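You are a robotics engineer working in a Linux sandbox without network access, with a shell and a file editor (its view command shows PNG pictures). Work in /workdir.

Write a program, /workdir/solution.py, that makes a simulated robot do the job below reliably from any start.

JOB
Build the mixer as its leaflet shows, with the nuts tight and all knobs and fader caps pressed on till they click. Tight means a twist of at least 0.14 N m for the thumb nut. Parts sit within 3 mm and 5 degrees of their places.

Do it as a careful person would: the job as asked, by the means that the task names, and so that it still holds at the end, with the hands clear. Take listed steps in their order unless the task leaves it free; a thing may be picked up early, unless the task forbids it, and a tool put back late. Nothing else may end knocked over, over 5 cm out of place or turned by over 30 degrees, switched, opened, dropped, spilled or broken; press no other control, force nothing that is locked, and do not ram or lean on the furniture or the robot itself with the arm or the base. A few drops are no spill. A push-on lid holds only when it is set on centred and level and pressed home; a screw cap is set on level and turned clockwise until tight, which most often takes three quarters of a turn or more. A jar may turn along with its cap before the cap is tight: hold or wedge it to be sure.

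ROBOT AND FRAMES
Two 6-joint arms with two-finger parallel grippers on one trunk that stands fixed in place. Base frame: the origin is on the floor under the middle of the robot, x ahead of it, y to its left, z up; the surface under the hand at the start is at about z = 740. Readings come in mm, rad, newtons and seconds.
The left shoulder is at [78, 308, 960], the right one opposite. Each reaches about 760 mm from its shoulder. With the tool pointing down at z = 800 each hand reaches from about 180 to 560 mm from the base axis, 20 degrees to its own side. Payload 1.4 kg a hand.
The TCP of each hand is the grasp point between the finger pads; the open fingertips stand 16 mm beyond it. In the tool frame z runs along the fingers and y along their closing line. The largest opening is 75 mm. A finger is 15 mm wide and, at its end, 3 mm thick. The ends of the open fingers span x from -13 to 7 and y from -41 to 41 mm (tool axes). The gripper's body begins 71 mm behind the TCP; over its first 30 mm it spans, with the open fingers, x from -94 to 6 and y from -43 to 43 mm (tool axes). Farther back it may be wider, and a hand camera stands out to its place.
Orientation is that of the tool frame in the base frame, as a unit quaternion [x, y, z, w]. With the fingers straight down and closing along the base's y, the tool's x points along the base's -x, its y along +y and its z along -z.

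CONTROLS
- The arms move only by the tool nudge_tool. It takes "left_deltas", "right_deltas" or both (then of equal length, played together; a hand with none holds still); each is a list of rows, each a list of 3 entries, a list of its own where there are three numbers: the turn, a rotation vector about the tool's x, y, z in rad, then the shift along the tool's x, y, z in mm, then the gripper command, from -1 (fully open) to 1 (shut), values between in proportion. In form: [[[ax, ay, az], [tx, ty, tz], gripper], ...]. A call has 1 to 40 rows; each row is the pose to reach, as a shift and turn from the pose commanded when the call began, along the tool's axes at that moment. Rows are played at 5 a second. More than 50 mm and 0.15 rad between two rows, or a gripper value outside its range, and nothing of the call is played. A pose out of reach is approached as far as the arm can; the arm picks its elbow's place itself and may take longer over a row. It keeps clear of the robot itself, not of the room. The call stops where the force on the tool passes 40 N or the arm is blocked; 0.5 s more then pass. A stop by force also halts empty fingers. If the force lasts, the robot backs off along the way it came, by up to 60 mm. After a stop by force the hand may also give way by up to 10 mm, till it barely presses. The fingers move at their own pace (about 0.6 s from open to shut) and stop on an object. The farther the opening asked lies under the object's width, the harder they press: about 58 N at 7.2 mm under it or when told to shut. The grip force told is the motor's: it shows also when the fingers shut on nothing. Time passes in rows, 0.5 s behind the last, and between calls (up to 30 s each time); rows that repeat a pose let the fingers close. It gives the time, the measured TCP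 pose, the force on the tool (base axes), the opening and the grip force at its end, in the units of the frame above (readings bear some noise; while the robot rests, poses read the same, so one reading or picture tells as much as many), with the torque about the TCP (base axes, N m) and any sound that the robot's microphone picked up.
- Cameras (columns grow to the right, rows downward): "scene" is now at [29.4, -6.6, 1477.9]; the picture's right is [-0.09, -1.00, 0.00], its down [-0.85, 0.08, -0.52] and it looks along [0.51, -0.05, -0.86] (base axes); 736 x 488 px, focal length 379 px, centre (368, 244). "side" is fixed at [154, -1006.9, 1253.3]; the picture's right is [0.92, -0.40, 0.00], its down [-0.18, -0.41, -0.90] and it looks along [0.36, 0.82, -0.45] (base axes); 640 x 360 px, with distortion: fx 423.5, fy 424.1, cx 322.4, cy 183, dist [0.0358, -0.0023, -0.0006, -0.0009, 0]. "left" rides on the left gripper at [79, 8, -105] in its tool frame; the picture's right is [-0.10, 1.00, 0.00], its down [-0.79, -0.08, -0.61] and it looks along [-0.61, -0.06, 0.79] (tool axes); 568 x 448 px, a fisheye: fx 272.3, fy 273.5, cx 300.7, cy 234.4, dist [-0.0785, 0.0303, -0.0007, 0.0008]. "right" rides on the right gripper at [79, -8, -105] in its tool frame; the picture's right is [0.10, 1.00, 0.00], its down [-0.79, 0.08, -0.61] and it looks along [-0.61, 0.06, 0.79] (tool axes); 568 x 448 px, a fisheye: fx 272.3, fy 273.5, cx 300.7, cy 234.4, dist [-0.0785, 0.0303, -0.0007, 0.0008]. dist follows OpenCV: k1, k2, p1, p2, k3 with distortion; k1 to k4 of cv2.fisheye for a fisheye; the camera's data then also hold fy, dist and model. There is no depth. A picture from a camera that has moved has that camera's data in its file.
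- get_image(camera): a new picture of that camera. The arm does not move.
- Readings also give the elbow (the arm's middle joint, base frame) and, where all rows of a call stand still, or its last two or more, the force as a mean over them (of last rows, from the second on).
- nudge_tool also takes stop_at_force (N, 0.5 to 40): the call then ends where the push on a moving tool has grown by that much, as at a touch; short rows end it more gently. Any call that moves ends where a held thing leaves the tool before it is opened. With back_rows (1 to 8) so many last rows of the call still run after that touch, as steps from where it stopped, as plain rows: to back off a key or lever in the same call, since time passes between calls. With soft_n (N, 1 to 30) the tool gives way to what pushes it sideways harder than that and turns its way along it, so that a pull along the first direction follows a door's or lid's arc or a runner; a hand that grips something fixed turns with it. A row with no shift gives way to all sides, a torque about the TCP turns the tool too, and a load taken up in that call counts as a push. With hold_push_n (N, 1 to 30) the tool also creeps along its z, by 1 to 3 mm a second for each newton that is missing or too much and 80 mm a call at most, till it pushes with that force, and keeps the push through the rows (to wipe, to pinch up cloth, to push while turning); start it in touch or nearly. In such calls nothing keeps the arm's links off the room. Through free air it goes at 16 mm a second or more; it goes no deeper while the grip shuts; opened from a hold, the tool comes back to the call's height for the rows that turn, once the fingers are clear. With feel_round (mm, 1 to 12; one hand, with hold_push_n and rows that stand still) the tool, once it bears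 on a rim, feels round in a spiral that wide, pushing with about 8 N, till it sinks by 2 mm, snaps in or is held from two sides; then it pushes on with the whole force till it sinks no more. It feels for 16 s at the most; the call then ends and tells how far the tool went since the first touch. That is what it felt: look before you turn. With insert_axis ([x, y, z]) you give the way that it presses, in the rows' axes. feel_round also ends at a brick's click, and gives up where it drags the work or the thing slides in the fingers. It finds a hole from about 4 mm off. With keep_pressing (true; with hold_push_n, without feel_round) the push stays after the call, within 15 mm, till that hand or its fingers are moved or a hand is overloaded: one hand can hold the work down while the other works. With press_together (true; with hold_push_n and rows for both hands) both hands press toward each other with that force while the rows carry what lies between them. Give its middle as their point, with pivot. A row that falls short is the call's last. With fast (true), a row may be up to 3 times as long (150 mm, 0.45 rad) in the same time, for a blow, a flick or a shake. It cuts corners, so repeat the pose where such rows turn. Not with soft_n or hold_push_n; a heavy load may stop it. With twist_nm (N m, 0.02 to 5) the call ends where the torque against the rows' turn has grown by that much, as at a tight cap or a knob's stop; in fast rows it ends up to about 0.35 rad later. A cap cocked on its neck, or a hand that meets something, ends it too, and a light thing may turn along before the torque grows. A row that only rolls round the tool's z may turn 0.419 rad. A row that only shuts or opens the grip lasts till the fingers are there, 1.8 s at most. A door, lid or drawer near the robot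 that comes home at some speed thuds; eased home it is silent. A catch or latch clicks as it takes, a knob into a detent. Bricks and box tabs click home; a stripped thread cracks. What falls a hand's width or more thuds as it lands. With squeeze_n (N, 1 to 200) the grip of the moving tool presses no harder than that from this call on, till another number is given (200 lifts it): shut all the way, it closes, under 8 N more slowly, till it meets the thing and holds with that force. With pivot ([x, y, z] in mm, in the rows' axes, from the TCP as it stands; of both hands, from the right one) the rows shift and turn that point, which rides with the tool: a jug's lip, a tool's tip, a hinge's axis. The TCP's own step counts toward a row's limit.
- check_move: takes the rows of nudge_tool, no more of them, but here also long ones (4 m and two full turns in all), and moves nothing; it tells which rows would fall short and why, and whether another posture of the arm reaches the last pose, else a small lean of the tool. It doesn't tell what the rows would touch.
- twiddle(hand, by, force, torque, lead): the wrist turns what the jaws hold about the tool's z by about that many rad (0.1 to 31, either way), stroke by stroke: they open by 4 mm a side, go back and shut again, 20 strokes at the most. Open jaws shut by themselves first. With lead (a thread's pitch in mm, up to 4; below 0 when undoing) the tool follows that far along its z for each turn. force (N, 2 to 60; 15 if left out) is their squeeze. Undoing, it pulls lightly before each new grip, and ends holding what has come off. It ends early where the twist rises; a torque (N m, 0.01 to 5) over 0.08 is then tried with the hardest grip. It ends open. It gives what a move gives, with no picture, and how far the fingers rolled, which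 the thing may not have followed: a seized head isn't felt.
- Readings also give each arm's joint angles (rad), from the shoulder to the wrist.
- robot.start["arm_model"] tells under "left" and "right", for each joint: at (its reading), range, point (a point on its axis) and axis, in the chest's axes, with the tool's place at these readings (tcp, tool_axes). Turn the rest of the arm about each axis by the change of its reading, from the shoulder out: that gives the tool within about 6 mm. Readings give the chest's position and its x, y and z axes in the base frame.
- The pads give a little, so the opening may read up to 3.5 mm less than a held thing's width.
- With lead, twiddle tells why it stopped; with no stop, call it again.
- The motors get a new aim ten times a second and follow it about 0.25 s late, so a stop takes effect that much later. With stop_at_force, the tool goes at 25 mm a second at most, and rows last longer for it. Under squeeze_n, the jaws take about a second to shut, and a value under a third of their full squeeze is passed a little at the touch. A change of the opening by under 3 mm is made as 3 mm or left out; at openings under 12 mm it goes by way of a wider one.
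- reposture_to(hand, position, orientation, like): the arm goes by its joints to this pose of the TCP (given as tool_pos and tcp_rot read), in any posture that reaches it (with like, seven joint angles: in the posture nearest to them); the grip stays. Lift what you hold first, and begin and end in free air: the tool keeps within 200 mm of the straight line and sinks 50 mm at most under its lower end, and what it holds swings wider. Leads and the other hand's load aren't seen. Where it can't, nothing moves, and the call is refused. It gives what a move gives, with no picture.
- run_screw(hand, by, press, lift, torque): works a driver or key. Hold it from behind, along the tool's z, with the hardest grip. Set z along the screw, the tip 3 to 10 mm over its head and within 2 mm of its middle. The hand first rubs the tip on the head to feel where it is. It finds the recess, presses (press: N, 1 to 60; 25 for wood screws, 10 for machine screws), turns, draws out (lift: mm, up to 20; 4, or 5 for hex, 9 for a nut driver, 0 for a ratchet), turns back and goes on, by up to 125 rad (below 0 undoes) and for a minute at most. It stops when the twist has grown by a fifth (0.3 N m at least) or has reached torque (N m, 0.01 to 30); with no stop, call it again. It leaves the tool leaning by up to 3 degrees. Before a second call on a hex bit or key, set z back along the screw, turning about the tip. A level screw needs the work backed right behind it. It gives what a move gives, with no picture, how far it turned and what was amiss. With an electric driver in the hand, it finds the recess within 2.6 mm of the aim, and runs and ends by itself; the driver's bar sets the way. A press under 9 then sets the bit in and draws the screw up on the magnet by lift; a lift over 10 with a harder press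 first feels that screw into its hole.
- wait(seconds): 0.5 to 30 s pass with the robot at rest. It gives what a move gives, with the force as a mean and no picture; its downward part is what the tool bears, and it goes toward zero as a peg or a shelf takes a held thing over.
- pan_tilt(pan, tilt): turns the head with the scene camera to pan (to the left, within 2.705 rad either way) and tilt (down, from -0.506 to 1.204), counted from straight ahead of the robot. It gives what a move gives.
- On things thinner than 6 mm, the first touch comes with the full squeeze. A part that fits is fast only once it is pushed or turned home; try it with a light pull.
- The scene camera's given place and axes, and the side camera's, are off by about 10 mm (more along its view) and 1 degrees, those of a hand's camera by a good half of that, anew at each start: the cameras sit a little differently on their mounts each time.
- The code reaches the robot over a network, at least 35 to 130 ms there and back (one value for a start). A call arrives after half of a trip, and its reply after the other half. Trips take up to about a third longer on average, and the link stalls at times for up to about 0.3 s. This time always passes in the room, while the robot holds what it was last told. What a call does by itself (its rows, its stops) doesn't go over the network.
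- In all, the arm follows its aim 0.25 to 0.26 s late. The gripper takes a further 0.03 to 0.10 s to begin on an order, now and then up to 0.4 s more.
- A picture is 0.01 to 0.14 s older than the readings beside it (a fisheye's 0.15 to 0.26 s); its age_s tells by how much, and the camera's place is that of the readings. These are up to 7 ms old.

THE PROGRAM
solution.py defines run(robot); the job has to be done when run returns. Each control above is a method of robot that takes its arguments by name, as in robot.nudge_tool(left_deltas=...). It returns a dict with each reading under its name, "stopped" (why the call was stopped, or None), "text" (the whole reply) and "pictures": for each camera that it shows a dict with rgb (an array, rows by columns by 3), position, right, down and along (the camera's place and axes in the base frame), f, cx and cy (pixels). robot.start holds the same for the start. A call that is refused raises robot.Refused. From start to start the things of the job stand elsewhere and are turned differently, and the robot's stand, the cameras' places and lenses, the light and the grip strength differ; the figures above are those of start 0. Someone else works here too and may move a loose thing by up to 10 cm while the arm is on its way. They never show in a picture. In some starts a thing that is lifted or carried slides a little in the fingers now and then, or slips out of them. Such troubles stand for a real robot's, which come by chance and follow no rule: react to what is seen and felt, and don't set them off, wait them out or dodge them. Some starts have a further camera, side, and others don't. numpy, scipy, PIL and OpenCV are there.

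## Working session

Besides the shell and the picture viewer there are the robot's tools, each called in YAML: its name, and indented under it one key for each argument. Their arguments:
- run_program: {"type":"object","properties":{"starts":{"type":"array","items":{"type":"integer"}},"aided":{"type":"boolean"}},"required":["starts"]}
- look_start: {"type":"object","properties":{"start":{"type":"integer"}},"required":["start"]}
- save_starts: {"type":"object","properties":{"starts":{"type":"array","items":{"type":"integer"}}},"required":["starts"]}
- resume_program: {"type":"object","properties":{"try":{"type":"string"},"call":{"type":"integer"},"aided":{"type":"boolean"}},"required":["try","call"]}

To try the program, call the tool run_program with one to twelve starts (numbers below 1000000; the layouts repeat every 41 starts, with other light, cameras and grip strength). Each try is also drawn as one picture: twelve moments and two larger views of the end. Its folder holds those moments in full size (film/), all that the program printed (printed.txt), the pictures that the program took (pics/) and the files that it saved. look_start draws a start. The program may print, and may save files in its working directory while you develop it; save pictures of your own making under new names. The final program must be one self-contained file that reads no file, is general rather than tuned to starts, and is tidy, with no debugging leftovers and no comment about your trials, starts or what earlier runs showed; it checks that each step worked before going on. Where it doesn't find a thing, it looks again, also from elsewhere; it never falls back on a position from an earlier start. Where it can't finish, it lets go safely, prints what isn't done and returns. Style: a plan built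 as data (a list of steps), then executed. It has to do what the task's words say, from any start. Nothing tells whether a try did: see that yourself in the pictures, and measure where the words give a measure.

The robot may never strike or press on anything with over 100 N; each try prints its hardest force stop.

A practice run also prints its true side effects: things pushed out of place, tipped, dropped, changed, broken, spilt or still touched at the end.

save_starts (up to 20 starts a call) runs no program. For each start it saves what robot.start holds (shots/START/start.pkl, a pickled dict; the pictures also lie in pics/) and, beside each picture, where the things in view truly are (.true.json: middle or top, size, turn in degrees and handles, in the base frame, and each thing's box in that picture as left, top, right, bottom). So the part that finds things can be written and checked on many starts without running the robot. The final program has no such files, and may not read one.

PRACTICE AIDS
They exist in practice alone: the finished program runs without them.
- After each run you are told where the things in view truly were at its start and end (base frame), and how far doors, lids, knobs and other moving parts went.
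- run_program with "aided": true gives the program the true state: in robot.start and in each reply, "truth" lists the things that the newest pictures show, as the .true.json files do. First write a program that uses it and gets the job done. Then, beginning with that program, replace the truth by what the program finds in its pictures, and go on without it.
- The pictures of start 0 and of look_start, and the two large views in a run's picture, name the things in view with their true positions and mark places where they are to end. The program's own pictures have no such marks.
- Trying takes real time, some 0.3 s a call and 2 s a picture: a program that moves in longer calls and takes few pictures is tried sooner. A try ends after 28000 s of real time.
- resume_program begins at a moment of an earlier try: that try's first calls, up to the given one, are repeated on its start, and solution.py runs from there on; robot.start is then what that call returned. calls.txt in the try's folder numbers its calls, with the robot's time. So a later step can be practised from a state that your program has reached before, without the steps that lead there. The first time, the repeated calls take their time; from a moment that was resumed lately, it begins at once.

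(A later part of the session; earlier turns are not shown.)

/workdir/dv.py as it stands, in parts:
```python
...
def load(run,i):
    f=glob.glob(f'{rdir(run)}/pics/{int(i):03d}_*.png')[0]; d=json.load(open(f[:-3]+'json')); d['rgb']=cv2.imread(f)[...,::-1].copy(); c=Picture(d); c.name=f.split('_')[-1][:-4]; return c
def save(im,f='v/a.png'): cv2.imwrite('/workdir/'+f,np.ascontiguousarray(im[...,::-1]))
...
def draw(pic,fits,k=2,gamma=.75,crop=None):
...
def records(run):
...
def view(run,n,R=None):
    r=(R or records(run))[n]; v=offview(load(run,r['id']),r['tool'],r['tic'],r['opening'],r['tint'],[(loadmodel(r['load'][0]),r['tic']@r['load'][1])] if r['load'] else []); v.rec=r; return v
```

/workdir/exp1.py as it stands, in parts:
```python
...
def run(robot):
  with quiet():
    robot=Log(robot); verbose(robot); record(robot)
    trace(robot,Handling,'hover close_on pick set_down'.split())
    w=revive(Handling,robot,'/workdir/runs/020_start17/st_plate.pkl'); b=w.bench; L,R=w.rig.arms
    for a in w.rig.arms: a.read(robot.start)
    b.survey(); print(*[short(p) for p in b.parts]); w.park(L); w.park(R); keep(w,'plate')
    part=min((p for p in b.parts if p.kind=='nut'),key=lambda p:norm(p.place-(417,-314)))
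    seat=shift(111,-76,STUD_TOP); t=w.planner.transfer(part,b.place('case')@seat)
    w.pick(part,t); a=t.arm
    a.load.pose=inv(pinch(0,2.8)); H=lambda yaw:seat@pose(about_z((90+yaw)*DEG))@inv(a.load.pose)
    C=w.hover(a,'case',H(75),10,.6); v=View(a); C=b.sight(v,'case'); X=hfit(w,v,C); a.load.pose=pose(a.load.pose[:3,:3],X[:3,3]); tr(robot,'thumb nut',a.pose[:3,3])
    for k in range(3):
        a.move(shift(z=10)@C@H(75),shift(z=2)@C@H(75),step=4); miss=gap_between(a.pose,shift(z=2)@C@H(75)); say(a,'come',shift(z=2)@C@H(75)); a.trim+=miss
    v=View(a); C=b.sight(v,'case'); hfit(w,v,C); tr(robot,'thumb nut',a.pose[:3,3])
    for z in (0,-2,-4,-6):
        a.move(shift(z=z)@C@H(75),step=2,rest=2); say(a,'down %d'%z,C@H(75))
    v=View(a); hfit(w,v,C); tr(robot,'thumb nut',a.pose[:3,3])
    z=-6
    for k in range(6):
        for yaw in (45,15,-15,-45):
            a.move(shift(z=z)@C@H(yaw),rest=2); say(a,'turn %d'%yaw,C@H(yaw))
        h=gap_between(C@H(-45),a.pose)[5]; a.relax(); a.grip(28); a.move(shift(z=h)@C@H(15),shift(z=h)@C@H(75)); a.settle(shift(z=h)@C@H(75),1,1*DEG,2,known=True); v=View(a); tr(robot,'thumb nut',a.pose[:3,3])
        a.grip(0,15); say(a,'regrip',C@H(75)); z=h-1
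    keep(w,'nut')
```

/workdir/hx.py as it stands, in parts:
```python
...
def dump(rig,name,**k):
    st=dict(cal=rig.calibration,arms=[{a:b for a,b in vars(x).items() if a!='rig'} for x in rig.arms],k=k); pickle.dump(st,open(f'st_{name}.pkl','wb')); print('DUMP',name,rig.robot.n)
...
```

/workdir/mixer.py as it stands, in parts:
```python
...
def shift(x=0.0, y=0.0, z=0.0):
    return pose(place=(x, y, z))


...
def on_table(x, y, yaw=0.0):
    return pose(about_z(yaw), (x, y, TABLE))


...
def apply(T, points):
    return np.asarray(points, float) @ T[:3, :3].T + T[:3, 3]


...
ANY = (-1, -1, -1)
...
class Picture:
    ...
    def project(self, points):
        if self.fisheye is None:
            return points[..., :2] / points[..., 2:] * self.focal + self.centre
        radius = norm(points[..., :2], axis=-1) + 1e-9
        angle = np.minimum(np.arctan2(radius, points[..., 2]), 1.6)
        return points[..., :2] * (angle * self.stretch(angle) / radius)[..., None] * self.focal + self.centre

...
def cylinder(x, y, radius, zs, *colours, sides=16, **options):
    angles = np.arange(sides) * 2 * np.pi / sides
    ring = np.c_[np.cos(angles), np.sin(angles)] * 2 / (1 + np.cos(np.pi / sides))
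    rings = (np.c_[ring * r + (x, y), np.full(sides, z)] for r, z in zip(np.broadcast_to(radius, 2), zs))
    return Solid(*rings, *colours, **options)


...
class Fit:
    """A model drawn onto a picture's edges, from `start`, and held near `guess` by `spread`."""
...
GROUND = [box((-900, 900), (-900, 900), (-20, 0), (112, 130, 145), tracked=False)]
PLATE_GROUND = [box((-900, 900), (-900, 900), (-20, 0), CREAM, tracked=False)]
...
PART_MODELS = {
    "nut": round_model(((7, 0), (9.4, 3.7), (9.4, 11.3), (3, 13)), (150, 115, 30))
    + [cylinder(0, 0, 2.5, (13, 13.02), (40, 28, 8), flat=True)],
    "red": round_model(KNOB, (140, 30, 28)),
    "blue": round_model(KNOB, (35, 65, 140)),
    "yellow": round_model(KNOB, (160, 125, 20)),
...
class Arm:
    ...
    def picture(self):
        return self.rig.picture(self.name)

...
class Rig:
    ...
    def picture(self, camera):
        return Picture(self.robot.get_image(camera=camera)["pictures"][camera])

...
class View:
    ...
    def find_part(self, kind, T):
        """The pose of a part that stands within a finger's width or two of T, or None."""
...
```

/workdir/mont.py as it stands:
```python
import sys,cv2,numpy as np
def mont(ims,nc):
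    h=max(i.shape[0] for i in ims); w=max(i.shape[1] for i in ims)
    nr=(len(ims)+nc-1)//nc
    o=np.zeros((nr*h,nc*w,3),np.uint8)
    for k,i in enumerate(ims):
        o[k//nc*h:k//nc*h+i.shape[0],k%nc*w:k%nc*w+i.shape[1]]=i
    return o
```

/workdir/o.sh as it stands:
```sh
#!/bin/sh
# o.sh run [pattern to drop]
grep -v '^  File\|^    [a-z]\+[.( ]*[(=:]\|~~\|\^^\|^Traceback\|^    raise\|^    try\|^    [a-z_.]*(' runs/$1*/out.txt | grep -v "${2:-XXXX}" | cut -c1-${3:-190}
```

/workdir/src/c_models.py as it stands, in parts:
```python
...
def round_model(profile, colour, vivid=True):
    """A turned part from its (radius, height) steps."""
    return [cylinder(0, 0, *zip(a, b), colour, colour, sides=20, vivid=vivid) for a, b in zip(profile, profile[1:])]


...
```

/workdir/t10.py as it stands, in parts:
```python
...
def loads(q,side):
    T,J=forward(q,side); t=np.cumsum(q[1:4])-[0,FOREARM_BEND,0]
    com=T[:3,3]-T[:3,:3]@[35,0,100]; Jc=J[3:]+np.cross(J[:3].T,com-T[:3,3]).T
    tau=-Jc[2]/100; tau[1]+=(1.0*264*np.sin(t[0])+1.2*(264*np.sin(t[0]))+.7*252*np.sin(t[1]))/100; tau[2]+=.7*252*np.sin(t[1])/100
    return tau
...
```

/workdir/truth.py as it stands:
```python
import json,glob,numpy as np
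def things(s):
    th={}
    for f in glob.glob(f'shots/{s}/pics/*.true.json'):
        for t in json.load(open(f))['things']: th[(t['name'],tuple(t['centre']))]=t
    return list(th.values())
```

```bash
cd /workdir; ./o.sh 028 '^    #\|see case' 330 | sed 's/ case \[46.*//; s/T \[[^]]*\]//'
```

```text
[8-9] close_on L(op17.7) nut -> 
[2-9] pick nut(371,373) T(l,-7,w19,tilt0) -> 
[2-9] fetch <mixer.Seat object at 0x7ff81b886490> -> L(op17.7)
[9-13] hover L(op17.7) case (-111.0,-76.0,60.5;0.0) 12 2.00 -> (446.7,10.4,740.3;-84.7)
over [ 1.2 -1.6  0. ] t673 l #16 p [361.6 110.7 821.2] e [ 0.8 -1.9  1.9] [-0.2 -0.2 -0. ] F [-0.1 -0.8  0.6]  op 17.7 
truth [-109.9  -74.7   71. ] yaw 164 tilt 1 z[804.0, 818.0]
felt t691 l #17 p [358.9 114.4 813.8] e [-1.9  1.7 -5.5] [-1.1 -2.2 -0.1] F [ 4.  -3.9  7.1]  op 17.3  the left tool went since the first touch: [-1.4, 1.2, -3.1]
truth [-111.   -75.6   65. ] yaw 154 tilt 0 z[798.0, 811.0]
over [-2.  -1.4 -0. ] t702 l #24 p [358.8 110.4 821.5] e [-2.1 -2.2  2.2] [-0.1 -0.1 -0.2] F [ 1.1  0.6 -8.4]  op 16.7 
truth [-110.1  -76.7   70. ] yaw 149 tilt 1 z[803.0, 817.0]
felt t721 l #25 p [362.2 114.7 817.4] e [ 1.4  2.1 -1.9] [-0.2  0.9  0.2] F [-4.1  1.9 -6.6]  op 16.7  the left tool went since the first touch: [3.3, 2.2, 1.2]
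truth [-111.1  -76.6   65. ] yaw 148 tilt 0 z[798.0, 811.0]
over [-1.7  2.4 -0. ] t732 l #32 p [360.8 114.3 821. ] e [-0.   1.7  1.8] [-0.1 -0.1  0.1] F [ 1.8 -2.  -9.7]  op 16.7 
truth [-111.   -75.6   67. ] yaw 148 tilt 1 z[801.0, 814.0]
felt t750 l #33 p [360.3 113.5 819. ] e [-0.5  0.9 -0.3] [1.1 0.8 0.5] F [ 3.1 -2.1 -2.3]  op 16.7  the left tool went since the first touch: [0.2, 0.1, 0.9]
truth [-111.   -75.6   65. ] yaw 148 tilt 0 z[798.0, 811.0]
over [2.  1.4 0. ] t762 l #40 p [361.3 115.2 822.5] e [0.5 2.6 3.2] [ 0.3  0.3 -0.2] F [ 1.4 -1.5 -8.9]  op 16.7 
truth [-111.   -75.6   67. ] yaw 148 tilt 1 z[801.0, 814.0]
felt t779 l #41 p [364.7 110.3 820.5] e [ 3.8 -2.3  1.2] [ 7.   5.4 -0.9] F [ 1.7  0.9 -1.4]  op 16.7  the left tool went since the first touch: [2.1, -0.6, 1.0]
truth [-111.9  -74.5   65. ] yaw 147 tilt 0 z[798.0, 811.0]
over [ 0. -0.  0.] t790 l #48 p [361.9 111.2 821.7] e [ 1.1 -1.4  2.5] [ 0.  -0.1 -0. ] F [-4.6  5.4 -5.9]  op 16.7 
truth [-111.   -75.6   65. ] yaw 148 tilt 0 z[798.0, 811.0]
felt t807 l #49 p [360.9 111.6 822.9] e [ 0.  -1.   3.6] [-1.  -2.1 -1. ] F [ 4.7 -0.5 -2.7]  op 16.7  the left tool went since the first touch: [0.2, 0.4, 1.0]
truth [-111.   -75.6   65. ] yaw 147 tilt 0 z[798.0, 811.0]
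truth [-110.1  -76.7   65. ] yaw 147 tilt 0 z[798.0, 811.0]
[60-61] close_on R(op16.0) red -> 
[54-61] pick red(371,-185) T(r,19,w17,tilt16) -> 
[54-61] fetch <mixer.Seat object at 0x7ff81b595480> -> R(op16.0)
[61-67] hover R(op16.0) case (23.0,52.0,68.0;0.0) 12 2.00 -> (446.9,13.6,739.6;-84.3)
over [ 1.6  1.2 -0. ] t833 r #68 p [498.2  -6.1 832.2] e [1.4 1.  2.2] [-0.2  0.5  0.1] F [2.7 1.7 1.1]  op 16.0 
truth [21.7 53.3 80. ] yaw 66 tilt 1 z[811.0, 829.0]
felt t853 r #69 p [499.6  -7.8 815.8] e [  2.8  -0.7 -14.2] [-0.7  2.2 -0.7] F [-10.8  -6.5   3.2]  op 16.0  the right tool went since the first touch: [0.3, -0.1, 0.4]
truth [21.6 52.3 65. ] yaw 65 tilt 3 z[795.0, 814.0]
over [ 1.5 -2.  -0. ] t862 r #75 p [498.   -9.3 832.5] e [ 1.2 -2.2  2.5] [-0.1 -0.1 -0.1] F [0.8 1.  1.6]  op 16.0 
truth [23.7 53.1 81. ] yaw 66 tilt 0 z[812.0, 830.0]
felt t876 r #76 p [494.8  -8.6 816.3] e [ -2.   -1.5 -13.7] [ 0.3 -1.5 -0.1] F [-0.4 -0.2  1.3]  op 16.0 in row 3 (right hand): it sank and bears again, or is held from two sides; the com the right tool went since the first touch: [-2.1, 1.1, -12.4]
truth [22.6 51.2 65. ] yaw 66 tilt 1 z[795.0, 814.0]
over [-2.4 -1.7  0. ] t884 r #81 p [494.1  -8.6 831.6] e [-2.7 -1.5  1.6] [ 0.2 -0.1  0.1] F [3.3 1.8 0.4]  op 16.0 
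truth [21.4 49.3 80. ] yaw 66 tilt 1 z[810.0, 829.0]
felt t901 r #82 p [492.5  -6.9 827.1] e [-4.2  0.2 -2.9] [ 0.7 -1.4 -0.5] F [-6.2 -5.3  5.1]  op 16.0  the right tool went since the first touch: [0.4, 0.5, -0.2]
truth [21.5 50.3 77. ] yaw 65 tilt 2 z[808.0, 826.0]
over [-1.5  2.   0. ] t912 r #89 p [495.2  -4.8 833. ] e [-1.5  2.3  3. ] [ 0. -0.  0.] F [0.9 1.3 0.5]  op 16.0 
truth [19.6 51.5 81. ] yaw 66 tilt 0 z[812.0, 831.0]
felt t930 r #90 p [495.5  -6.7 827.9] e [-1.3  0.4 -2.1] [ 1.1 -1.9 -0.1] F [4.7 4.1 6.7]  op 16.0  the right tool went since the first touch: [0.0, 0.0, -0.1]
truth [18.6 51.6 77. ] yaw 66 tilt 2 z[808.0, 827.0]
over [ 0.  0. -0.] t936 r #94 p [497.   -7.  833.7] e [0.2 0.1 3.7] [ 0.1 -0.  -0.2] F [2.2 1.2 1.2]  op 16.0 
truth [20.6 51.4 82. ] yaw 66 tilt 0 z[813.0, 831.0]
felt t954 r #95 p [496.4  -7.7 827.8] e [-0.3 -0.6 -2.2] [ 0.9 -0.4 -1.2] F [5.4 3.7 7.4]  op 16.0  the right tool went since the first touch: [0.1, -0.3, 0.0]
truth [20.6 51.4 77. ] yaw 65 tilt 1 z[808.0, 826.0]
truth [12.4 61.2 61. ] yaw 143 tilt 87 z[789.0, 813.0]
[107-108] close_on L(op16.3) blue -> 
[100-108] pick blue(399,324) T(l,5,w17,tilt0) -> 
[100-108] fetch <mixer.Seat object at 0x7ff81b595810> -> L(op16.3)
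[108-113] hover L(op16.3) case (-23.0,14.0,68.0;0.0) 12 2.00 -> (445.7,6.8,740.2;-84.6)
over [ 1.6  1.2 -0. ] t983 l #115 p [461.   32.9 830.6] e [1.8 0.8 1.4] [ 0.   0.3 -0.1] F [ 5.3 -3.1 -0.7]  op 16.3 
truth [-23.8  15.1  78. ] yaw 149 tilt 0 z[809.0, 827.0]
felt t994 l #116 p [460.   34.7 816.1] e [  0.7   2.6 -13. ] [-1.2  0.   0. ] F [ 2.4 -1.2  2.7]  op 16.3 in row 3 (left hand): it sank and bears again, or is held from two sides; the comm the left tool went since the first touch: [-1.5, 1.0, -12.4]
truth [-23.9  14.1  65. ] yaw 149 tilt 1 z[795.0, 814.0]
over [ 1.4 -2.  -0. ] t1005 l #123 p [460.6  29.7 830.6] e [ 1.3 -2.4  1.4] [-0.   0.1 -0. ] F [ 3.2 -1.   0.6]  op 16.3 
truth [-20.9  13.9  79. ] yaw 149 tilt 0 z[810.0, 828.0]
felt t1021 l #124 p [473.   18.9 814.1] e [ 13.7 -13.2 -15.1] [-0.8 -0.4  0. ] F [-6.4  3.3  0.1]  op 16.0 in row 3 (left hand): it sank and bears again, or is held from two sides; the comm the left tool went since the first touch: [10.7, -8.3, -14.6]
truth [-9.9 24.  62. ] yaw 149 tilt 1 z[793.0, 811.0]
over [-2.4 -1.7  0. ] t1026 l #127 p [456.3  30.4 831.4] e [-2.9 -1.7  2.2] [-0.3  0.2  0.1] F [ 5.5 -3.8 -0.8]  op 16.0 
truth [-20.2   9.8  79. ] yaw 149 tilt 0 z[810.0, 828.0]
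felt t1044 l #128 p [456.5  26.8 827.7] e [-2.8 -5.3 -1.4] [-0.7  0.5 -0.7] F [ 4.9 -2.7  6.9]  op 16.0  the left tool went since the first touch: [0.5, -0.5, -0.1]
truth [-18.1  10.6  77. ] yaw 148 tilt 0 z[808.0, 826.0]
over [-1.4  2.   0. ] t1052 l #133 p [458.2  34.5 831.6] e [-1.1  2.4  2.5] [-0.1 -0.  -0. ] F [-2.8  1.5 -0.8]  op 16.0 
truth [-24.   12.1  80. ] yaw 149 tilt 1 z[811.0, 829.0]
felt t1070 l #134 p [457.5  32.8 827.2] e [-1.7  0.7 -1.9] [-0.7  1.1  0.5] F [2.5 0.  7.6]  op 16.0  the left tool went since the first touch: [0.1, 0.4, 0.0]
truth [-24.   12.1  77. ] yaw 150 tilt 0 z[808.0, 826.0]
over [ 0.  0. -0.] t1079 l #140 p [459.1  31.6 832.9] e [-0.1 -0.5  3.7] [-0.  -0.   0.2] F [ 1.5 -1.4  0.4]  op 16.0 
truth [-22.  13.  81.] yaw 149 tilt 1 z[812.0, 830.0]
felt t1098 l #141 p [458.6  30.3 814.9] e [ -0.6  -1.8 -14.2] [-0.4  0.4 -0.8] F [ 6.6 -1.7  7. ]  op 16.0  the left tool went since the first touch: [0.0, -0.1, 0.0]
truth [-22.  13.  65.] yaw 148 tilt 0 z[795.0, 814.0]
[142-145] press_home L(op16.0) (459.2,32.1,815.1;-59.1) -> True
truth [-22.9  13.   63. ] yaw 152 tilt 0 z[794.0, 812.0]
[156-157] close_on R(op12.2) cap -> 
[149-157] pick cap(370,-262) T(r,1,w13,tilt0) -> 
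[149-157] fetch <mixer.Seat object at 0x7ff81b840ef0> -> R(op12.2)
[157-163] hover R(op12.2) case (23.0,-38.0,63.0;0.0) 12 2.00 -> (446.0,9.9,739.6;-84.6)
over [ 2.   0.2 -0. ] t1130 r #164 p [414.5 -16.5 825.1] e [ 2. -0.  3.] [-0.1  0.3 -0.2] F [ 0.7 -0.5  1.3]  op 12.2 
truth [ 0. -0. 30.] yaw -85 tilt 0 z[740.0, 800.0]
felt t1140 r #165 p [410.2 -14.9 814.3] e [-2.3  1.6 -7.8] [ 0.3 -0.4 -0.1] F [1.4 0.3 1.8]  op 12.2 in row 3 (right hand): it sank and bears again, or is held from two sides; the com the right tool went since the first touch: [-3.4, 0.6, -8.2]
truth [ 0. -0. 30.] yaw -85 tilt 0 z[740.0, 800.0]
over [ 0.2 -2.5  0. ] t1151 r #172 p [412.6 -19.5 825.9] e [ 0.1 -3.   3.8] [-0.3  0.1  0. ] F [0.9 0.5 1.4]  op 12.2 
truth [ 0. -0. 30.] yaw -85 tilt 0 z[740.0, 800.0]
felt t1170 r #173 p [411.4 -13.7 814.5] e [-1.1  2.8 -7.6] [-1.6  1.4  0.3] F [0.4 0.8 1. ]  op 12.2 in row 3 (right hand): it sank and bears again, or is held from two sides; the com the right tool went since the first touch: [-1.2, 4.2, -8.2]
truth [ 0. -0. 30.] yaw -85 tilt 0 z[740.0, 800.0]
over [-3.  -0.3  0. ] t1176 r #177 p [409.5 -17.1 823.8] e [-3.  -0.6  1.7] [-0.1 -0.2  0. ] F [1.4 1.4 2. ]  op 12.2 
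truth [ 0. -0. 30.] yaw -85 tilt 0 z[740.0, 800.0]
felt t1190 r #178 p [412.4 -15.9 815. ] e [-0.2  0.6 -7.1] [-0.5  2.2  0.1] F [-4.  -3.   0.2]  op 12.2 in row 3 (right hand): it sank and bears again, or is held from two sides; the com the right tool went since the first touch: [1.8, 1.1, -7.5]
truth [ 0. -0. 30.] yaw -85 tilt 0 z[740.0, 800.0]
over [-0.2  2.5 -0. ] t1201 r #185 p [412.4 -13.2 826.4] e [-0.2  3.2  4.3] [ 0.  -0.1  0. ] F [0.9 0.3 1.9]  op 12.2 
truth [ 0. -0. 30.] yaw -85 tilt 0 z[740.0, 800.0]
felt t1218 r #186 p [414.5 -14.9 821.2] e [ 2.   1.6 -0.9] [-0.   1.5 -1. ] F [-5.1 -3.2  5.9]  op 12.2  the right tool went since the first touch: [0.8, -0.3, 0.0]
truth [ 0. -0. 30.] yaw -85 tilt 0 z[740.0, 800.0]
over [ 0.  0. -0.] t1226 r #191 p [412.8 -16.6 824.1] e [ 0.3 -0.1  2. ] [-0.2 -0.3  0.2] F [ 0.1  0.3 -0.2]  op 12.2 
truth [ 0. -0. 30.] yaw -85 tilt 0 z[740.0, 800.0]
felt t1237 r #192 p [410.3 -13.5 814.1] e [-2.2  2.9 -8. ] [-0.7 -0.4  0.1] F [ 1.1 -0.4  1.2]  op 12.2 in row 3 (right hand): it sank and bears again, or is held from two sides; the com the right tool went since the first touch: [-2.6, 2.7, -8.3]
truth [ 0. -0. 30.] yaw -85 tilt 0 z[740.0, 800.0]
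[193-197] press_home R(op12.2) (412.5,-16.4,813.1;-90.9) -> True
truth [ 0. -0. 30.] yaw -85 tilt 0 z[740.0, 800.0]
```

```bash
cd /workdir; nproc; ./o.sh 019_start10 'see ' 200 | tail -22; python3 - <<'E'
import json,numpy as np,glob
for f in sorted(glob.glob('runs/0*/log.jsonl')):
    L=[json.loads(l) for l in open(f)]
    for i,e in enumerate(L):
        if 'left the tool' in (e['r'].get('stopped') or ''):
            print(f,e['n'],e['r']['stopped'],e['r']['time'])
            for k in range(i-3,min(i+2,len(L))):
                r=L[k]['r']; print('  ',L[k]['n'],L[k]['args'],r.get('time'),r.get('left_tool_pos'),r.get('left_opening'),r.get('right_tool_pos'),r.get('right_opening'),r['extra'],[(t['name'],t['centre'],t['tilt']) for t in r.get('truth',[]) if t['tilt']>3 or (t['centre'][2]>752 and t['name'].split()[-1] in('nut','knob'))])
E
```

```text
2
cap(411,0) yellow(400,-191) cap(421,75) nut(406,166) nut(491,-216) nut(462,180) nut(492,-275) black(445,-167) cap(399,-69) red(501,-326) red(376,291) blue(484,-388) red(511,344) blue(512,423) blue(529
[27-28] close_on L(op12.2) cap 8.50 16 -> 
[22-29] pick cap(412,-1) T(l,20,w13,tilt20) -> 
[29-35] set_down L(op26.2) (385.0,220.0,740.0;-90.0) -> cap(385,220)
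[40-41] close_on L(op23.6) cap 19.50 27 -> 
[35-42] pick cap(422,74) T(l,12,w24,tilt0) -> 
[42-49] set_down L(op37.2) (445.0,235.0,740.0;-90.0) -> cap(445,235)
[55-56] close_on L(op17.5) nut 14.50 22 -> 
[49-57] pick nut(466,180) T(l,3,w19,tilt0) -> 
    #58 stopped in row 6 (left hand): the held thing left the tool; the commanded pose is now the measured one
[57-58] set_down RAISED Trouble('the left arm was stopped on its way')
mixer.Trouble: the left arm was stopped on its way
runs/019_start10/log.jsonl 58 stopped in row 6 (left hand): the held thing left the tool; the commanded pose is now the measured one 99.3
   55 {'left_deltas': 2} 93.5 [464.5, 185.0, 756.3] 31.5 [349.1, -412.2, 951.2] 0.0 [] []
   56 {'left_deltas': 3, 'squeeze_n': 200} 94.9 [464.3, 185.8, 756.4] 17.5 [349.1, -412.2, 951.2] 0.0 [] []
   57 {'left_deltas': 8} 97.2 [464.3, 186.5, 861.5] 17.5 [349.1, -412.2, 951.2] 0.0 [] [('thumb nut', [463.0, 185.0, 851.0], 1)]
   58 {'left_deltas': 13} 99.3 [445.8, 246.4, 864.6] 0.0 [349.3, -411.8, 951.2] 0.0 [] [('thumb nut', [552.0, 134.0, 746.0], 180)]
runs/026_start17/log.jsonl 1 stopped in row 4 (right hand): the held thing left the tool; the commanded pose is now the measured one 649.4
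   0 {} 647.3 [350.0, 412.8, 949.6] 0.0 [394.4, -96.9, 815.7] 18.7 ['taken'] [('thumb nut', [399.0, -112.0, 799.0], 0)]
   1 {'right_deltas': 20} 649.4 [350.0, 412.8, 949.6] 0.0 [398.3, -119.5, 877.6] 0.0 [] [('thumb nut', [398.0, -111.0, 799.0], 0)]
   0 {} 647.3 [350.0, 412.8, 949.6] 0.0 [394.4, -96.9, 815.7] 18.7 ['taken'] [('thumb nut', [399.0, -112.0, 799.0], 0)]
   1 {'right_deltas': 20} 649.4 [350.0, 412.8, 949.6] 0.0 [398.3, -119.5, 877.6] 0.0 [] [('thumb nut', [398.0, -111.0, 799.0], 0)]
```

```bash
cd /workdir; cat > t25.py <<'E'
from dv import *
import glob
ims=[];S=[]
for run in ('021','022','023','024','027','028','020_start10','020_start17','020_start4','020_start7','019_start10','018'):
    try: R=records(run)
    except Exception as e: print(run,e); continue
    for n,r in R.items():
        if r['id'] is None: continue
        if r['load'] and r['load'][0]=='nut':
            v=view(run,n,R); T=r['tic']@r['load'][1]; S.append((run,n,'held',T))
        else:
            C=r['tool']@inv(r['tic'])
            p=inv(r['tool'])
            for t in r['truth'] or []:
                if t['name']=='thumb nut' and t['centre'][2]<750 and norm(np.subtract(t['centre'],r['tool'][:3,3]))<75:
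                    v=view(run,n,R); q=v.find_part('nut',on_table(*t['centre'][:2]))
                    if q is None: print('none',run,n); q=on_table(*t['centre'][:2])
                    S.append((run,n,'table',inv(C)@q))
print([(a,b,c) for a,b,c,d in S]); pickle.dump(S,open('nutviews.pkl','wb'))
for run,n,_,T in S:
    v=view(run,n); x,y=v.picture.project(apply(T,(0,0,7))).astype(int); im=v.picture.rgb[max(y-30,0):y+30,max(x-30,0):x+30][::-1,::-1]
    ims.append(cv2.resize((255*(im/255.)**.7).astype(np.uint8),(240,240),interpolation=cv2.INTER_CUBIC))
ims=ims[:24]; ims+=[0*ims[0]]*(-len(ims)%6)
save(np.vstack([np.hstack(ims[i:i+6]) for i in range(0,len(ims),6)]))
E
python3 t25.py
```

```text
019_start10 [Errno 2] No such file or directory: '/workdir/runs/019_start10/views.pkl'
018 [Errno 2] No such file or directory: '/workdir/runs/018_start7/views.pkl'
[('021', 24, 'table'), ('021', 32, 'held'), ('021', 38, 'held'), ('021', 42, 'held'), ('021', 43, 'held'), ('021', 47, 'held'), ('021', 52, 'held'), ('021', 61, 'held'), ('021', 71, 'held'), ('021', 80, 'held'), ('021', 89, 'held'), ('021', 98, 'held'), ('021', 107, 'held'), ('027', 5, 'table'), ('027', 11, 'held'), ('027', 13, 'held'), ('027', 16, 'held'), ('028', 5, 'table'), ('028', 11, 'held'), ('028', 13, 'held'), ('028', 50, 'held'), ('020_start10', 51, 'table'), ('020_start4', 24, 'table'), ('020_start4', 65, 'table'), ('020_start7', 53, 'table')]
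```

View /workdir/v/a.png

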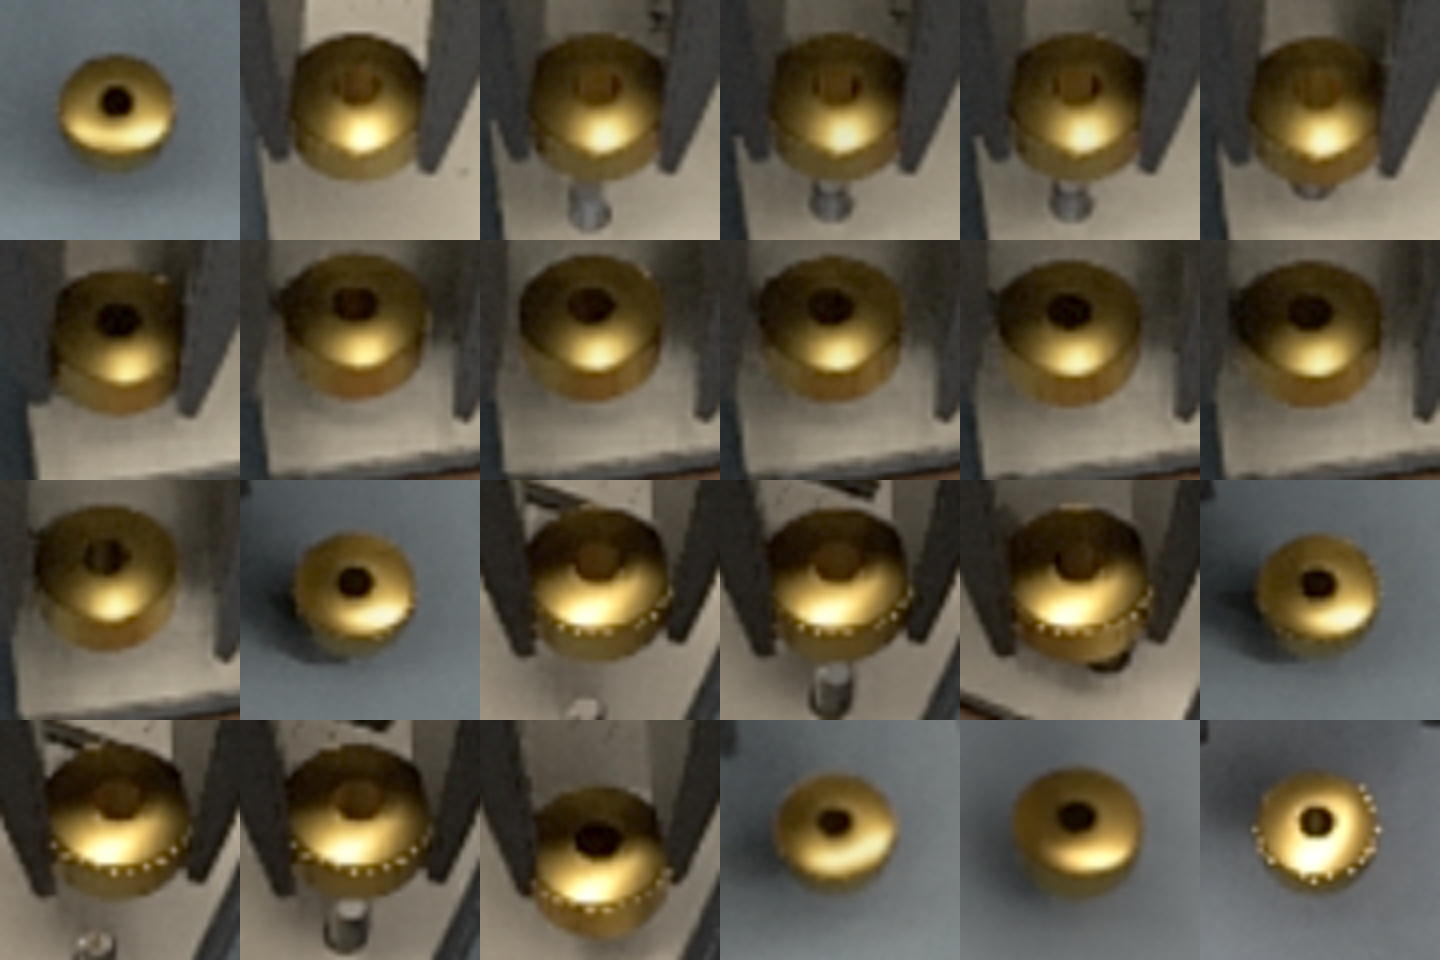

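```bash
cd /workdir; cat > t26.py <<'E'
from dv import *
S=pickle.load(open('nutviews.pkl','rb')); V=[]; RR={}
for run,n,k,T in S:
    if run=='021' and n>52 or (run,n)==('028',50): continue
    RR.setdefault(run,records(run)); v=view(run,n,RR[run])
    V.append((v,T,[v.fingers,(PLATE_GROUND if k=='held' else GROUND,T@shift(z=-25 if k=='held' else 0))],k))
def model(R,z1,rt,z2,rh,col,vivid,hole=ANY):
    return round_model(((6.5,0),(R,z1),(R,z2),(rt,13)),col,vivid)+[cylinder(0,0,rh,(13,13.02),hole,flat=True)]
def test(m,show=False):
    fs=[Fit(v.picture,m,T,(1e-3,1e-3,1e-3,3,3,.2),o,reaches=(8,5,3,2,2),spacing=2.0) for v,T,o,k in V]
    q=np.array([f.quality for f in fs]); h=np.array([k=='held' for *_,k in V])
    if show:
        ims=[cv2.resize(draw(v.picture,[f],6,crop=6),(240,240)) for (v,*_),f in zip(V,fs)]; ims+=[0*ims[0]]*(-len(ims)%6)
        save(np.vstack([np.hstack(ims[i:i+6]) for i in range(0,len(ims),6)])); print(q)
    return q[h].mean().round(3),q[h].min().round(2),q[~h].mean().round(3),q[~h].min().round(2)
if __name__=='__main__':
    print('old',test(PART_MODELS['nut']))
    for col,viv in (((150,115,30),True),((120,88,25),False),((80,60,20),False),(ANY,False)):
        for hole in (ANY,(40,28,8)): print(col,viv,hole,test(model(9.3,3.7,8.6,12.3,2.6,col,viv,hole)))
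    p=[9.3,3.7,8.6,12.3,2.6]
    for it in range(2):
      for i,d in enumerate((.2,.7,.5,.5,.2)):
        sc=[]
        for k in (-2,-1,0,1,2):
            q=list(p); q[i]+=k*d
            t=test(model(*q,(120,88,25),False)) if q[3]<12.9 and q[2]<=q[0]+.01 else (0,0,0,0); sc.append((t[0]+t[2],q,t))
        _,p,t=max(sc); print(np.round(p,2),t,[round(s[0],2) for s in sc])
    test(model(*p,(120,88,25),False),True)
E
time python3 t26.py
```

```text
old (np.float64(0.499), np.float64(0.37), np.float64(0.682), np.float64(0.6))
(150, 115, 30) True (-1, -1, -1) (np.float64(0.551), np.float64(0.43), np.float64(0.74), np.float64(0.48))
(150, 115, 30) True (40, 28, 8) (np.float64(0.522), np.float64(0.39), np.float64(0.765), np.float64(0.67))
(120, 88, 25) False (-1, -1, -1) (np.float64(0.487), np.float64(0.39), np.float64(0.735), np.float64(0.59))
(120, 88, 25) False (40, 28, 8) (np.float64(0.475), np.float64(0.37), np.float64(0.748), np.float64(0.62))
(80, 60, 20) False (-1, -1, -1) (np.float64(0.485), np.float64(0.38), np.float64(0.638), np.float64(0.52))
(80, 60, 20) False (40, 28, 8) (np.float64(0.456), np.float64(0.35), np.float64(0.643), np.float64(0.52))
(-1, -1, -1) False (-1, -1, -1) (np.float64(0.634), np.float64(0.56), np.float64(0.741), np.float64(0.67))
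(-1, -1, -1) False (40, 28, 8) (np.float64(0.634), np.float64(0.56), np.float64(0.741), np.float64(0.67))
[ 9.7  3.7  8.6 12.3  2.6] (np.float64(0.639), np.float64(0.45), np.float64(0.85), np.float64(0.69)) [np.float64(0.9), np.float64(1.05), np.float64(1.22), np.float64(1.43), np.float64(1.49)]
[ 9.7  3.7  8.6 12.3  2.6] (np.float64(0.639), np.float64(0.45), np.float64(0.85), np.float64(0.69)) [np.float64(1.37), np.float64(1.47), np.float64(1.49), np.float64(1.48), np.float64(1.43)]
[ 9.7  3.7  7.6 12.3  2.6] (np.float64(0.643), np.float64(0.45), np.float64(0.85), np.float64(0.69)) [np.float64(1.49), np.float64(1.49), np.float64(1.49), np.float64(1.48), np.float64(1.44)]
[ 9.7  3.7  7.6 12.3  2.6] (np.float64(0.643), np.float64(0.45), np.float64(0.85), np.float64(0.69)) [np.float64(1.37), np.float64(1.47), np.float64(1.49), np.float64(1.49), 0]
[ 9.7  3.7  7.6 12.3  3. ] (np.float64(0.696), np.float64(0.45), np.float64(0.888), np.float64(0.74)) [np.float64(1.42), np.float64(1.45), np.float64(1.49), np.float64(1.55), np.float64(1.58)]
[ 9.7  3.7  7.6 12.3  3. ] (np.float64(0.696), np.float64(0.45), np.float64(0.888), np.float64(0.74)) [np.float64(1.35), np.float64(1.55), np.float64(1.58), np.float64(1.57), np.float64(1.44)]
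[ 9.7  4.4  7.6 12.3  3. ] (np.float64(0.705), np.float64(0.48), np.float64(0.883), np.float64(0.75)) [np.float64(1.42), np.float64(1.55), np.float64(1.58), np.float64(1.59), np.float64(1.51)]
[ 9.7  4.4  8.1 12.3  3. ] (np.float64(0.705), np.float64(0.48), np.float64(0.883), np.float64(0.75)) [np.float64(1.59), np.float64(1.59), np.float64(1.59), np.float64(1.59), np.float64(1.59)]
[ 9.7  4.4  8.1 12.8  3. ] (np.float64(0.71), np.float64(0.52), np.float64(0.89), np.float64(0.75)) [np.float64(1.35), np.float64(1.48), np.float64(1.59), np.float64(1.6), 0]
[ 9.7  4.4  8.1 12.8  3.2] (np.float64(0.718), np.float64(0.51), np.float64(0.893), np.float64(0.76)) [np.float64(1.51), np.float64(1.55), np.float64(1.6), np.float64(1.61), np.float64(1.58)]
[0.88 0.7  0.71 0.68 0.7  0.51 0.71 0.76 0.82 0.82 0.59 0.82 0.82 0.84 0.92 0.96 0.92 1.  ]
real	0m13.442s
user	0m13.075s
sys	0m0.382s
```

View /workdir/v/a.png

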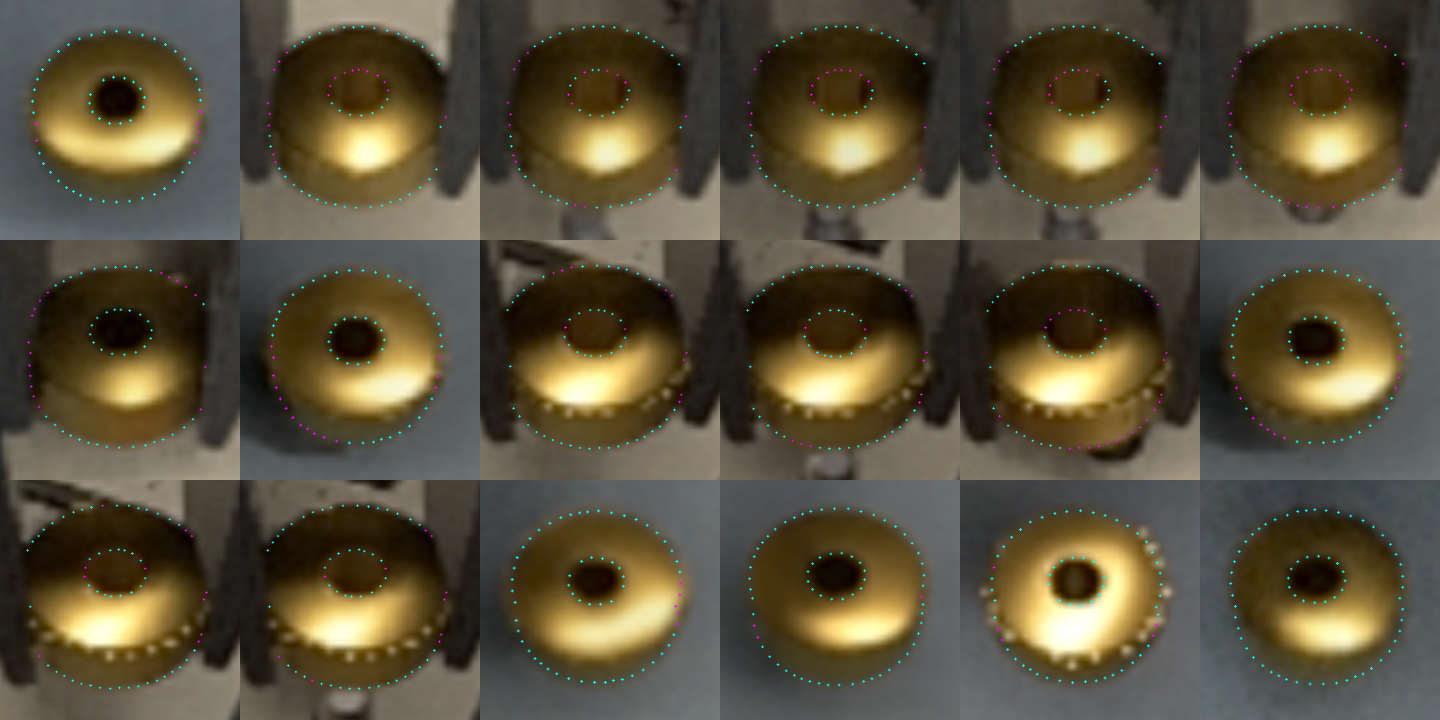

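```bash
cd /workdir; grep -h '^card \|^closed \|^plate ' runs/02[01]*/out.txt runs/018*/printed.txt runs/019*/out.txt 2>/dev/null | head -70; ./o.sh 020_start10 'see ' 200 | tail -30
```

```text
card 0 0.74 [-0.31 -1.14  0.14  0.67  0.07 -0.3 ]
card 1 0.74 [-0.23 -1.36  0.01  0.81 -0.11 -0.1 ]
card 2 0.73 [-0.29 -1.24  0.1   0.67  0.22 -0.22]
card 3 0.74 [-0.21 -1.8   0.02  1.09  0.09 -0.38]
plate 0.98 [-0.08 -2.3  -0.38  9.75 -0.21 80.29]
plate 0.98 [-1.11 -0.31  0.11  1.27 -1.14 70.1 ]
plate 0.98 [-0.06 -0.22 -0.14 -0.23 -0.92 73.23]
plate 0.99 [ 0.07 -0.22  0.18 -0.55 -0.32 73.11]
plate 0.98 [ 0.14 -0.2   0.14 -0.59 -0.19 64.78]
plate 0.95 [ 0.06 -0.13  0.12 -0.1  -0.34 54.  ]
plate 0.96 [ 0.2  -0.02  0.12 -0.22  0.25 50.65]
closed 0.97 [ 0.12 -0.15 -0.07  0.11  0.35  0.01]
card 0 0.74 [-0.44 -0.19 -0.25  0.33 -0.24 -0.08]
card 1 0.76 [-0.43 -0.64 -0.24  0.39 -0.48  0.22]
card 2 0.73 [-0.66 -0.18 -0.23  0.18 -1.34  0.54]
card 3 0.69 [ 0.19 -1.44  0.1   0.97  1.02 -0.78]
card 0 0.68 [-1.04 -0.38  0.02  0.14 -1.71  1.13]
card 1 0.7 [-1.15 -0.21 -0.21  0.16 -1.3   1.25]
card 2 0.73 [-1.01 -1.19 -0.42  0.86 -1.6   1.  ]
card 3 0.63 [ 0.16 -1.19  0.04  0.61  0.28 -0.01]
plate 0.75 [ -1.6    1.     0.5  122.14  75.85  80.03]
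plate 0.76 [ -1.6    1.23   0.25 121.75  75.12  79.54]
plate 0.73 [ -1.54   1.25   0.26 121.93  75.33  79.34]
plate 0.73 [ -1.54   1.28   0.29 121.85  75.36  79.31]
plate 0.75 [ -1.58   1.26   0.3  121.83  75.41  79.21]
plate 0.76 [ -1.6    1.28   0.32 121.78  75.5   79.17]
plate 0.73 [ -1.52   1.3    0.23 122.22  75.11  78.35]
plate 0.72 [ -1.5    1.28   0.22 122.43  75.26  78.21]
plate 0.75 [ -1.57   1.31   0.27 121.92  75.05  78.4 ]
plate 0.74 [ -1.56   1.28   0.24 122.27  75.3   78.13]
plate 0.76 [ -1.59   1.31   0.29 121.97  75.24  78.27]
plate 0.74 [ -1.65   1.3    0.28 122.08  75.35  78.16]
plate 0.72 [ -1.44   1.53   0.52 120.39  74.79  79.19]
plate 0.71 [ -1.55   1.42   0.39 121.09  75.02  78.73]
plate 0.72 [ -1.65   1.4    0.42 120.96  74.9   78.8 ]
plate 0.73 [ -1.67   1.37   0.41 121.3   75.13  78.58]
plate 0.72 [ -1.38   1.66   0.76 119.11  74.46  79.96]
plate 0.72 [ -1.43   1.65   0.74 119.21  74.48  79.87]
plate 0.73 [ -1.41   1.65   0.75 119.26  74.59  79.83]
plate 0.73 [ -1.44   1.66   0.79 119.    74.53  79.97]
plate 0.72 [ -1.45   1.65   0.8  119.02  74.56  79.95]
plate 0.72 [ -1.46   1.66   0.8  119.03  74.58  79.94]
plate 0.72 [ -1.45   1.65   0.83 119.22  74.78  79.83]
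plate 0.73 [ -1.44   1.63   0.84 119.4   74.96  79.72]
plate 0.73 [ -1.47   1.62   0.8  119.48  75.09  79.66]
plate 0.73 [ -1.59   1.61   0.81 119.11  74.88  79.88]
plate 0.72 [ -1.53   1.6    0.85 119.61  75.29  79.59]
plate 0.73 [ -1.57   1.6    0.87 119.33  75.11  79.75]
plate 0.72 [ -1.58   1.59   0.84 119.51  75.18  79.65]
plate 0.73 [ -1.57   1.58   0.84 119.67  75.28  79.55]
plate 0.73 [ -1.57   1.57   0.84 119.63  75.23  79.55]
plate 0.73 [ -1.51   1.58   0.83 119.25  75.08  79.78]
plate 0.74 [ -1.6    1.59   0.86 119.2   75.06  79.74]
plate 0.73 [ -1.68   1.57   0.87 119.04  74.93  79.83]
plate 0.73 [ -1.64   1.58   0.9  119.06  74.99  79.84]
plate 0.72 [ -1.59   1.58   0.86 119.4   75.18  79.63]
[41-42] close_on L(op23.6) cap 19.50 27 -> 
[35-43] pick cap(422,73) T(l,12,w24,tilt0) -> 
[43-49] set_down L(op37.2) (460.0,235.0,740.0;-90.0) -> cap(460,235)
[55-56] close_on L(op17.9) nut 14.50 22 -> 
[49-57] pick nut(464,179) T(l,3,w19,tilt0) -> 
[57-64] set_down L(op31.5) (430.0,295.0,740.0;-90.0) -> nut(430,295)
[70-71] close_on R(op27.4) black 23.50 31 -> 
[64-72] pick black(443,-167) T(r,5,w28,tilt4) -> 
[72-79] set_down R(op41.4) (385.0,-245.0,740.0;-90.0) -> black(385,-245)
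[85-86] close_on R(op23.6) cap 19.50 27 -> 
[79-87] pick cap(399,-67) T(r,16,w24,tilt0) -> 
[87-93] set_down R(op37.2) (385.0,-305.0,740.0;-90.0) -> cap(385,-305)
[94-99] hover L(op21.7) case (113.1,83.9,68.0;-104.8) 14 1.50 -> (619.9,-3.2,740.3;74.5)
[101-106] hover R(op22.4) case (-112.9,-69.1,69.4;-74.8) 14 1.50 -> (619.6,-1.4,740.8;74.9)
    #110 stopped in row 15 (left hand): the force on the tool passed its limit at 40 N (the readings are from after the stop); the commanded pose is now the me
[93-115] drag_case RAISED Trouble('the case stuck on its way')
TROUBLE the case stuck on its way
nut(407,166) nut(494,-216) nut(496,-274) nut(426,294) red(502,-327) yellow(400,-189) cap(398,238) cap(458,236) red(511,344) red(376,291) black(385,-243) cap(387,-306) blue(486,-390) blue(512,423) blue
[144-148] hover L(op22.0) case (108.4,83.5,68.6;-70.7) 14 1.50 -> (519.4,-1.4,739.8;70.6)
[149-155] hover R(op22.0) case (-113.8,-71.9,70.0;-55.7) 14 1.50 -> (517.3,-1.2,739.8;70.6)
    #159 stopped in row 6 (left hand): the force on the tool passed its limit at 40 N (the readings are from after the stop); the commanded pose is now the mea
[143-164] drag_case RAISED Trouble('the case stuck on its way')
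TROUBLE the case stuck on its way
yellow(400,-190) nut(426,296) cap(399,238) cap(458,236) nut(493,-217) nut(496,-277) red(502,-327) black(387,-244) cap(386,-305) nut(406,165) red(512,344) blue(484,-390) red(376,290) blue(512,424) blue
[193-198] hover L(op22.0) case (112.0,82.1,69.9;-99.4) 14 1.50 -> (517.5,-4.3,740.6;69.3)
[199-205] hover R(op22.0) case (-113.9,-71.9,70.0;-54.4) 14 1.50 -> (518.3,-3.4,740.3;69.1)
    #209 stopped in row 19 (left hand): the force on the tool passed its limit at 41 N (the readings are from after the stop); the commanded pose is now the me
[192-214] drag_case RAISED Trouble('the case stuck on its way')
TROUBLE the case stuck on its way
mixer.Trouble: the case stuck on its way
```

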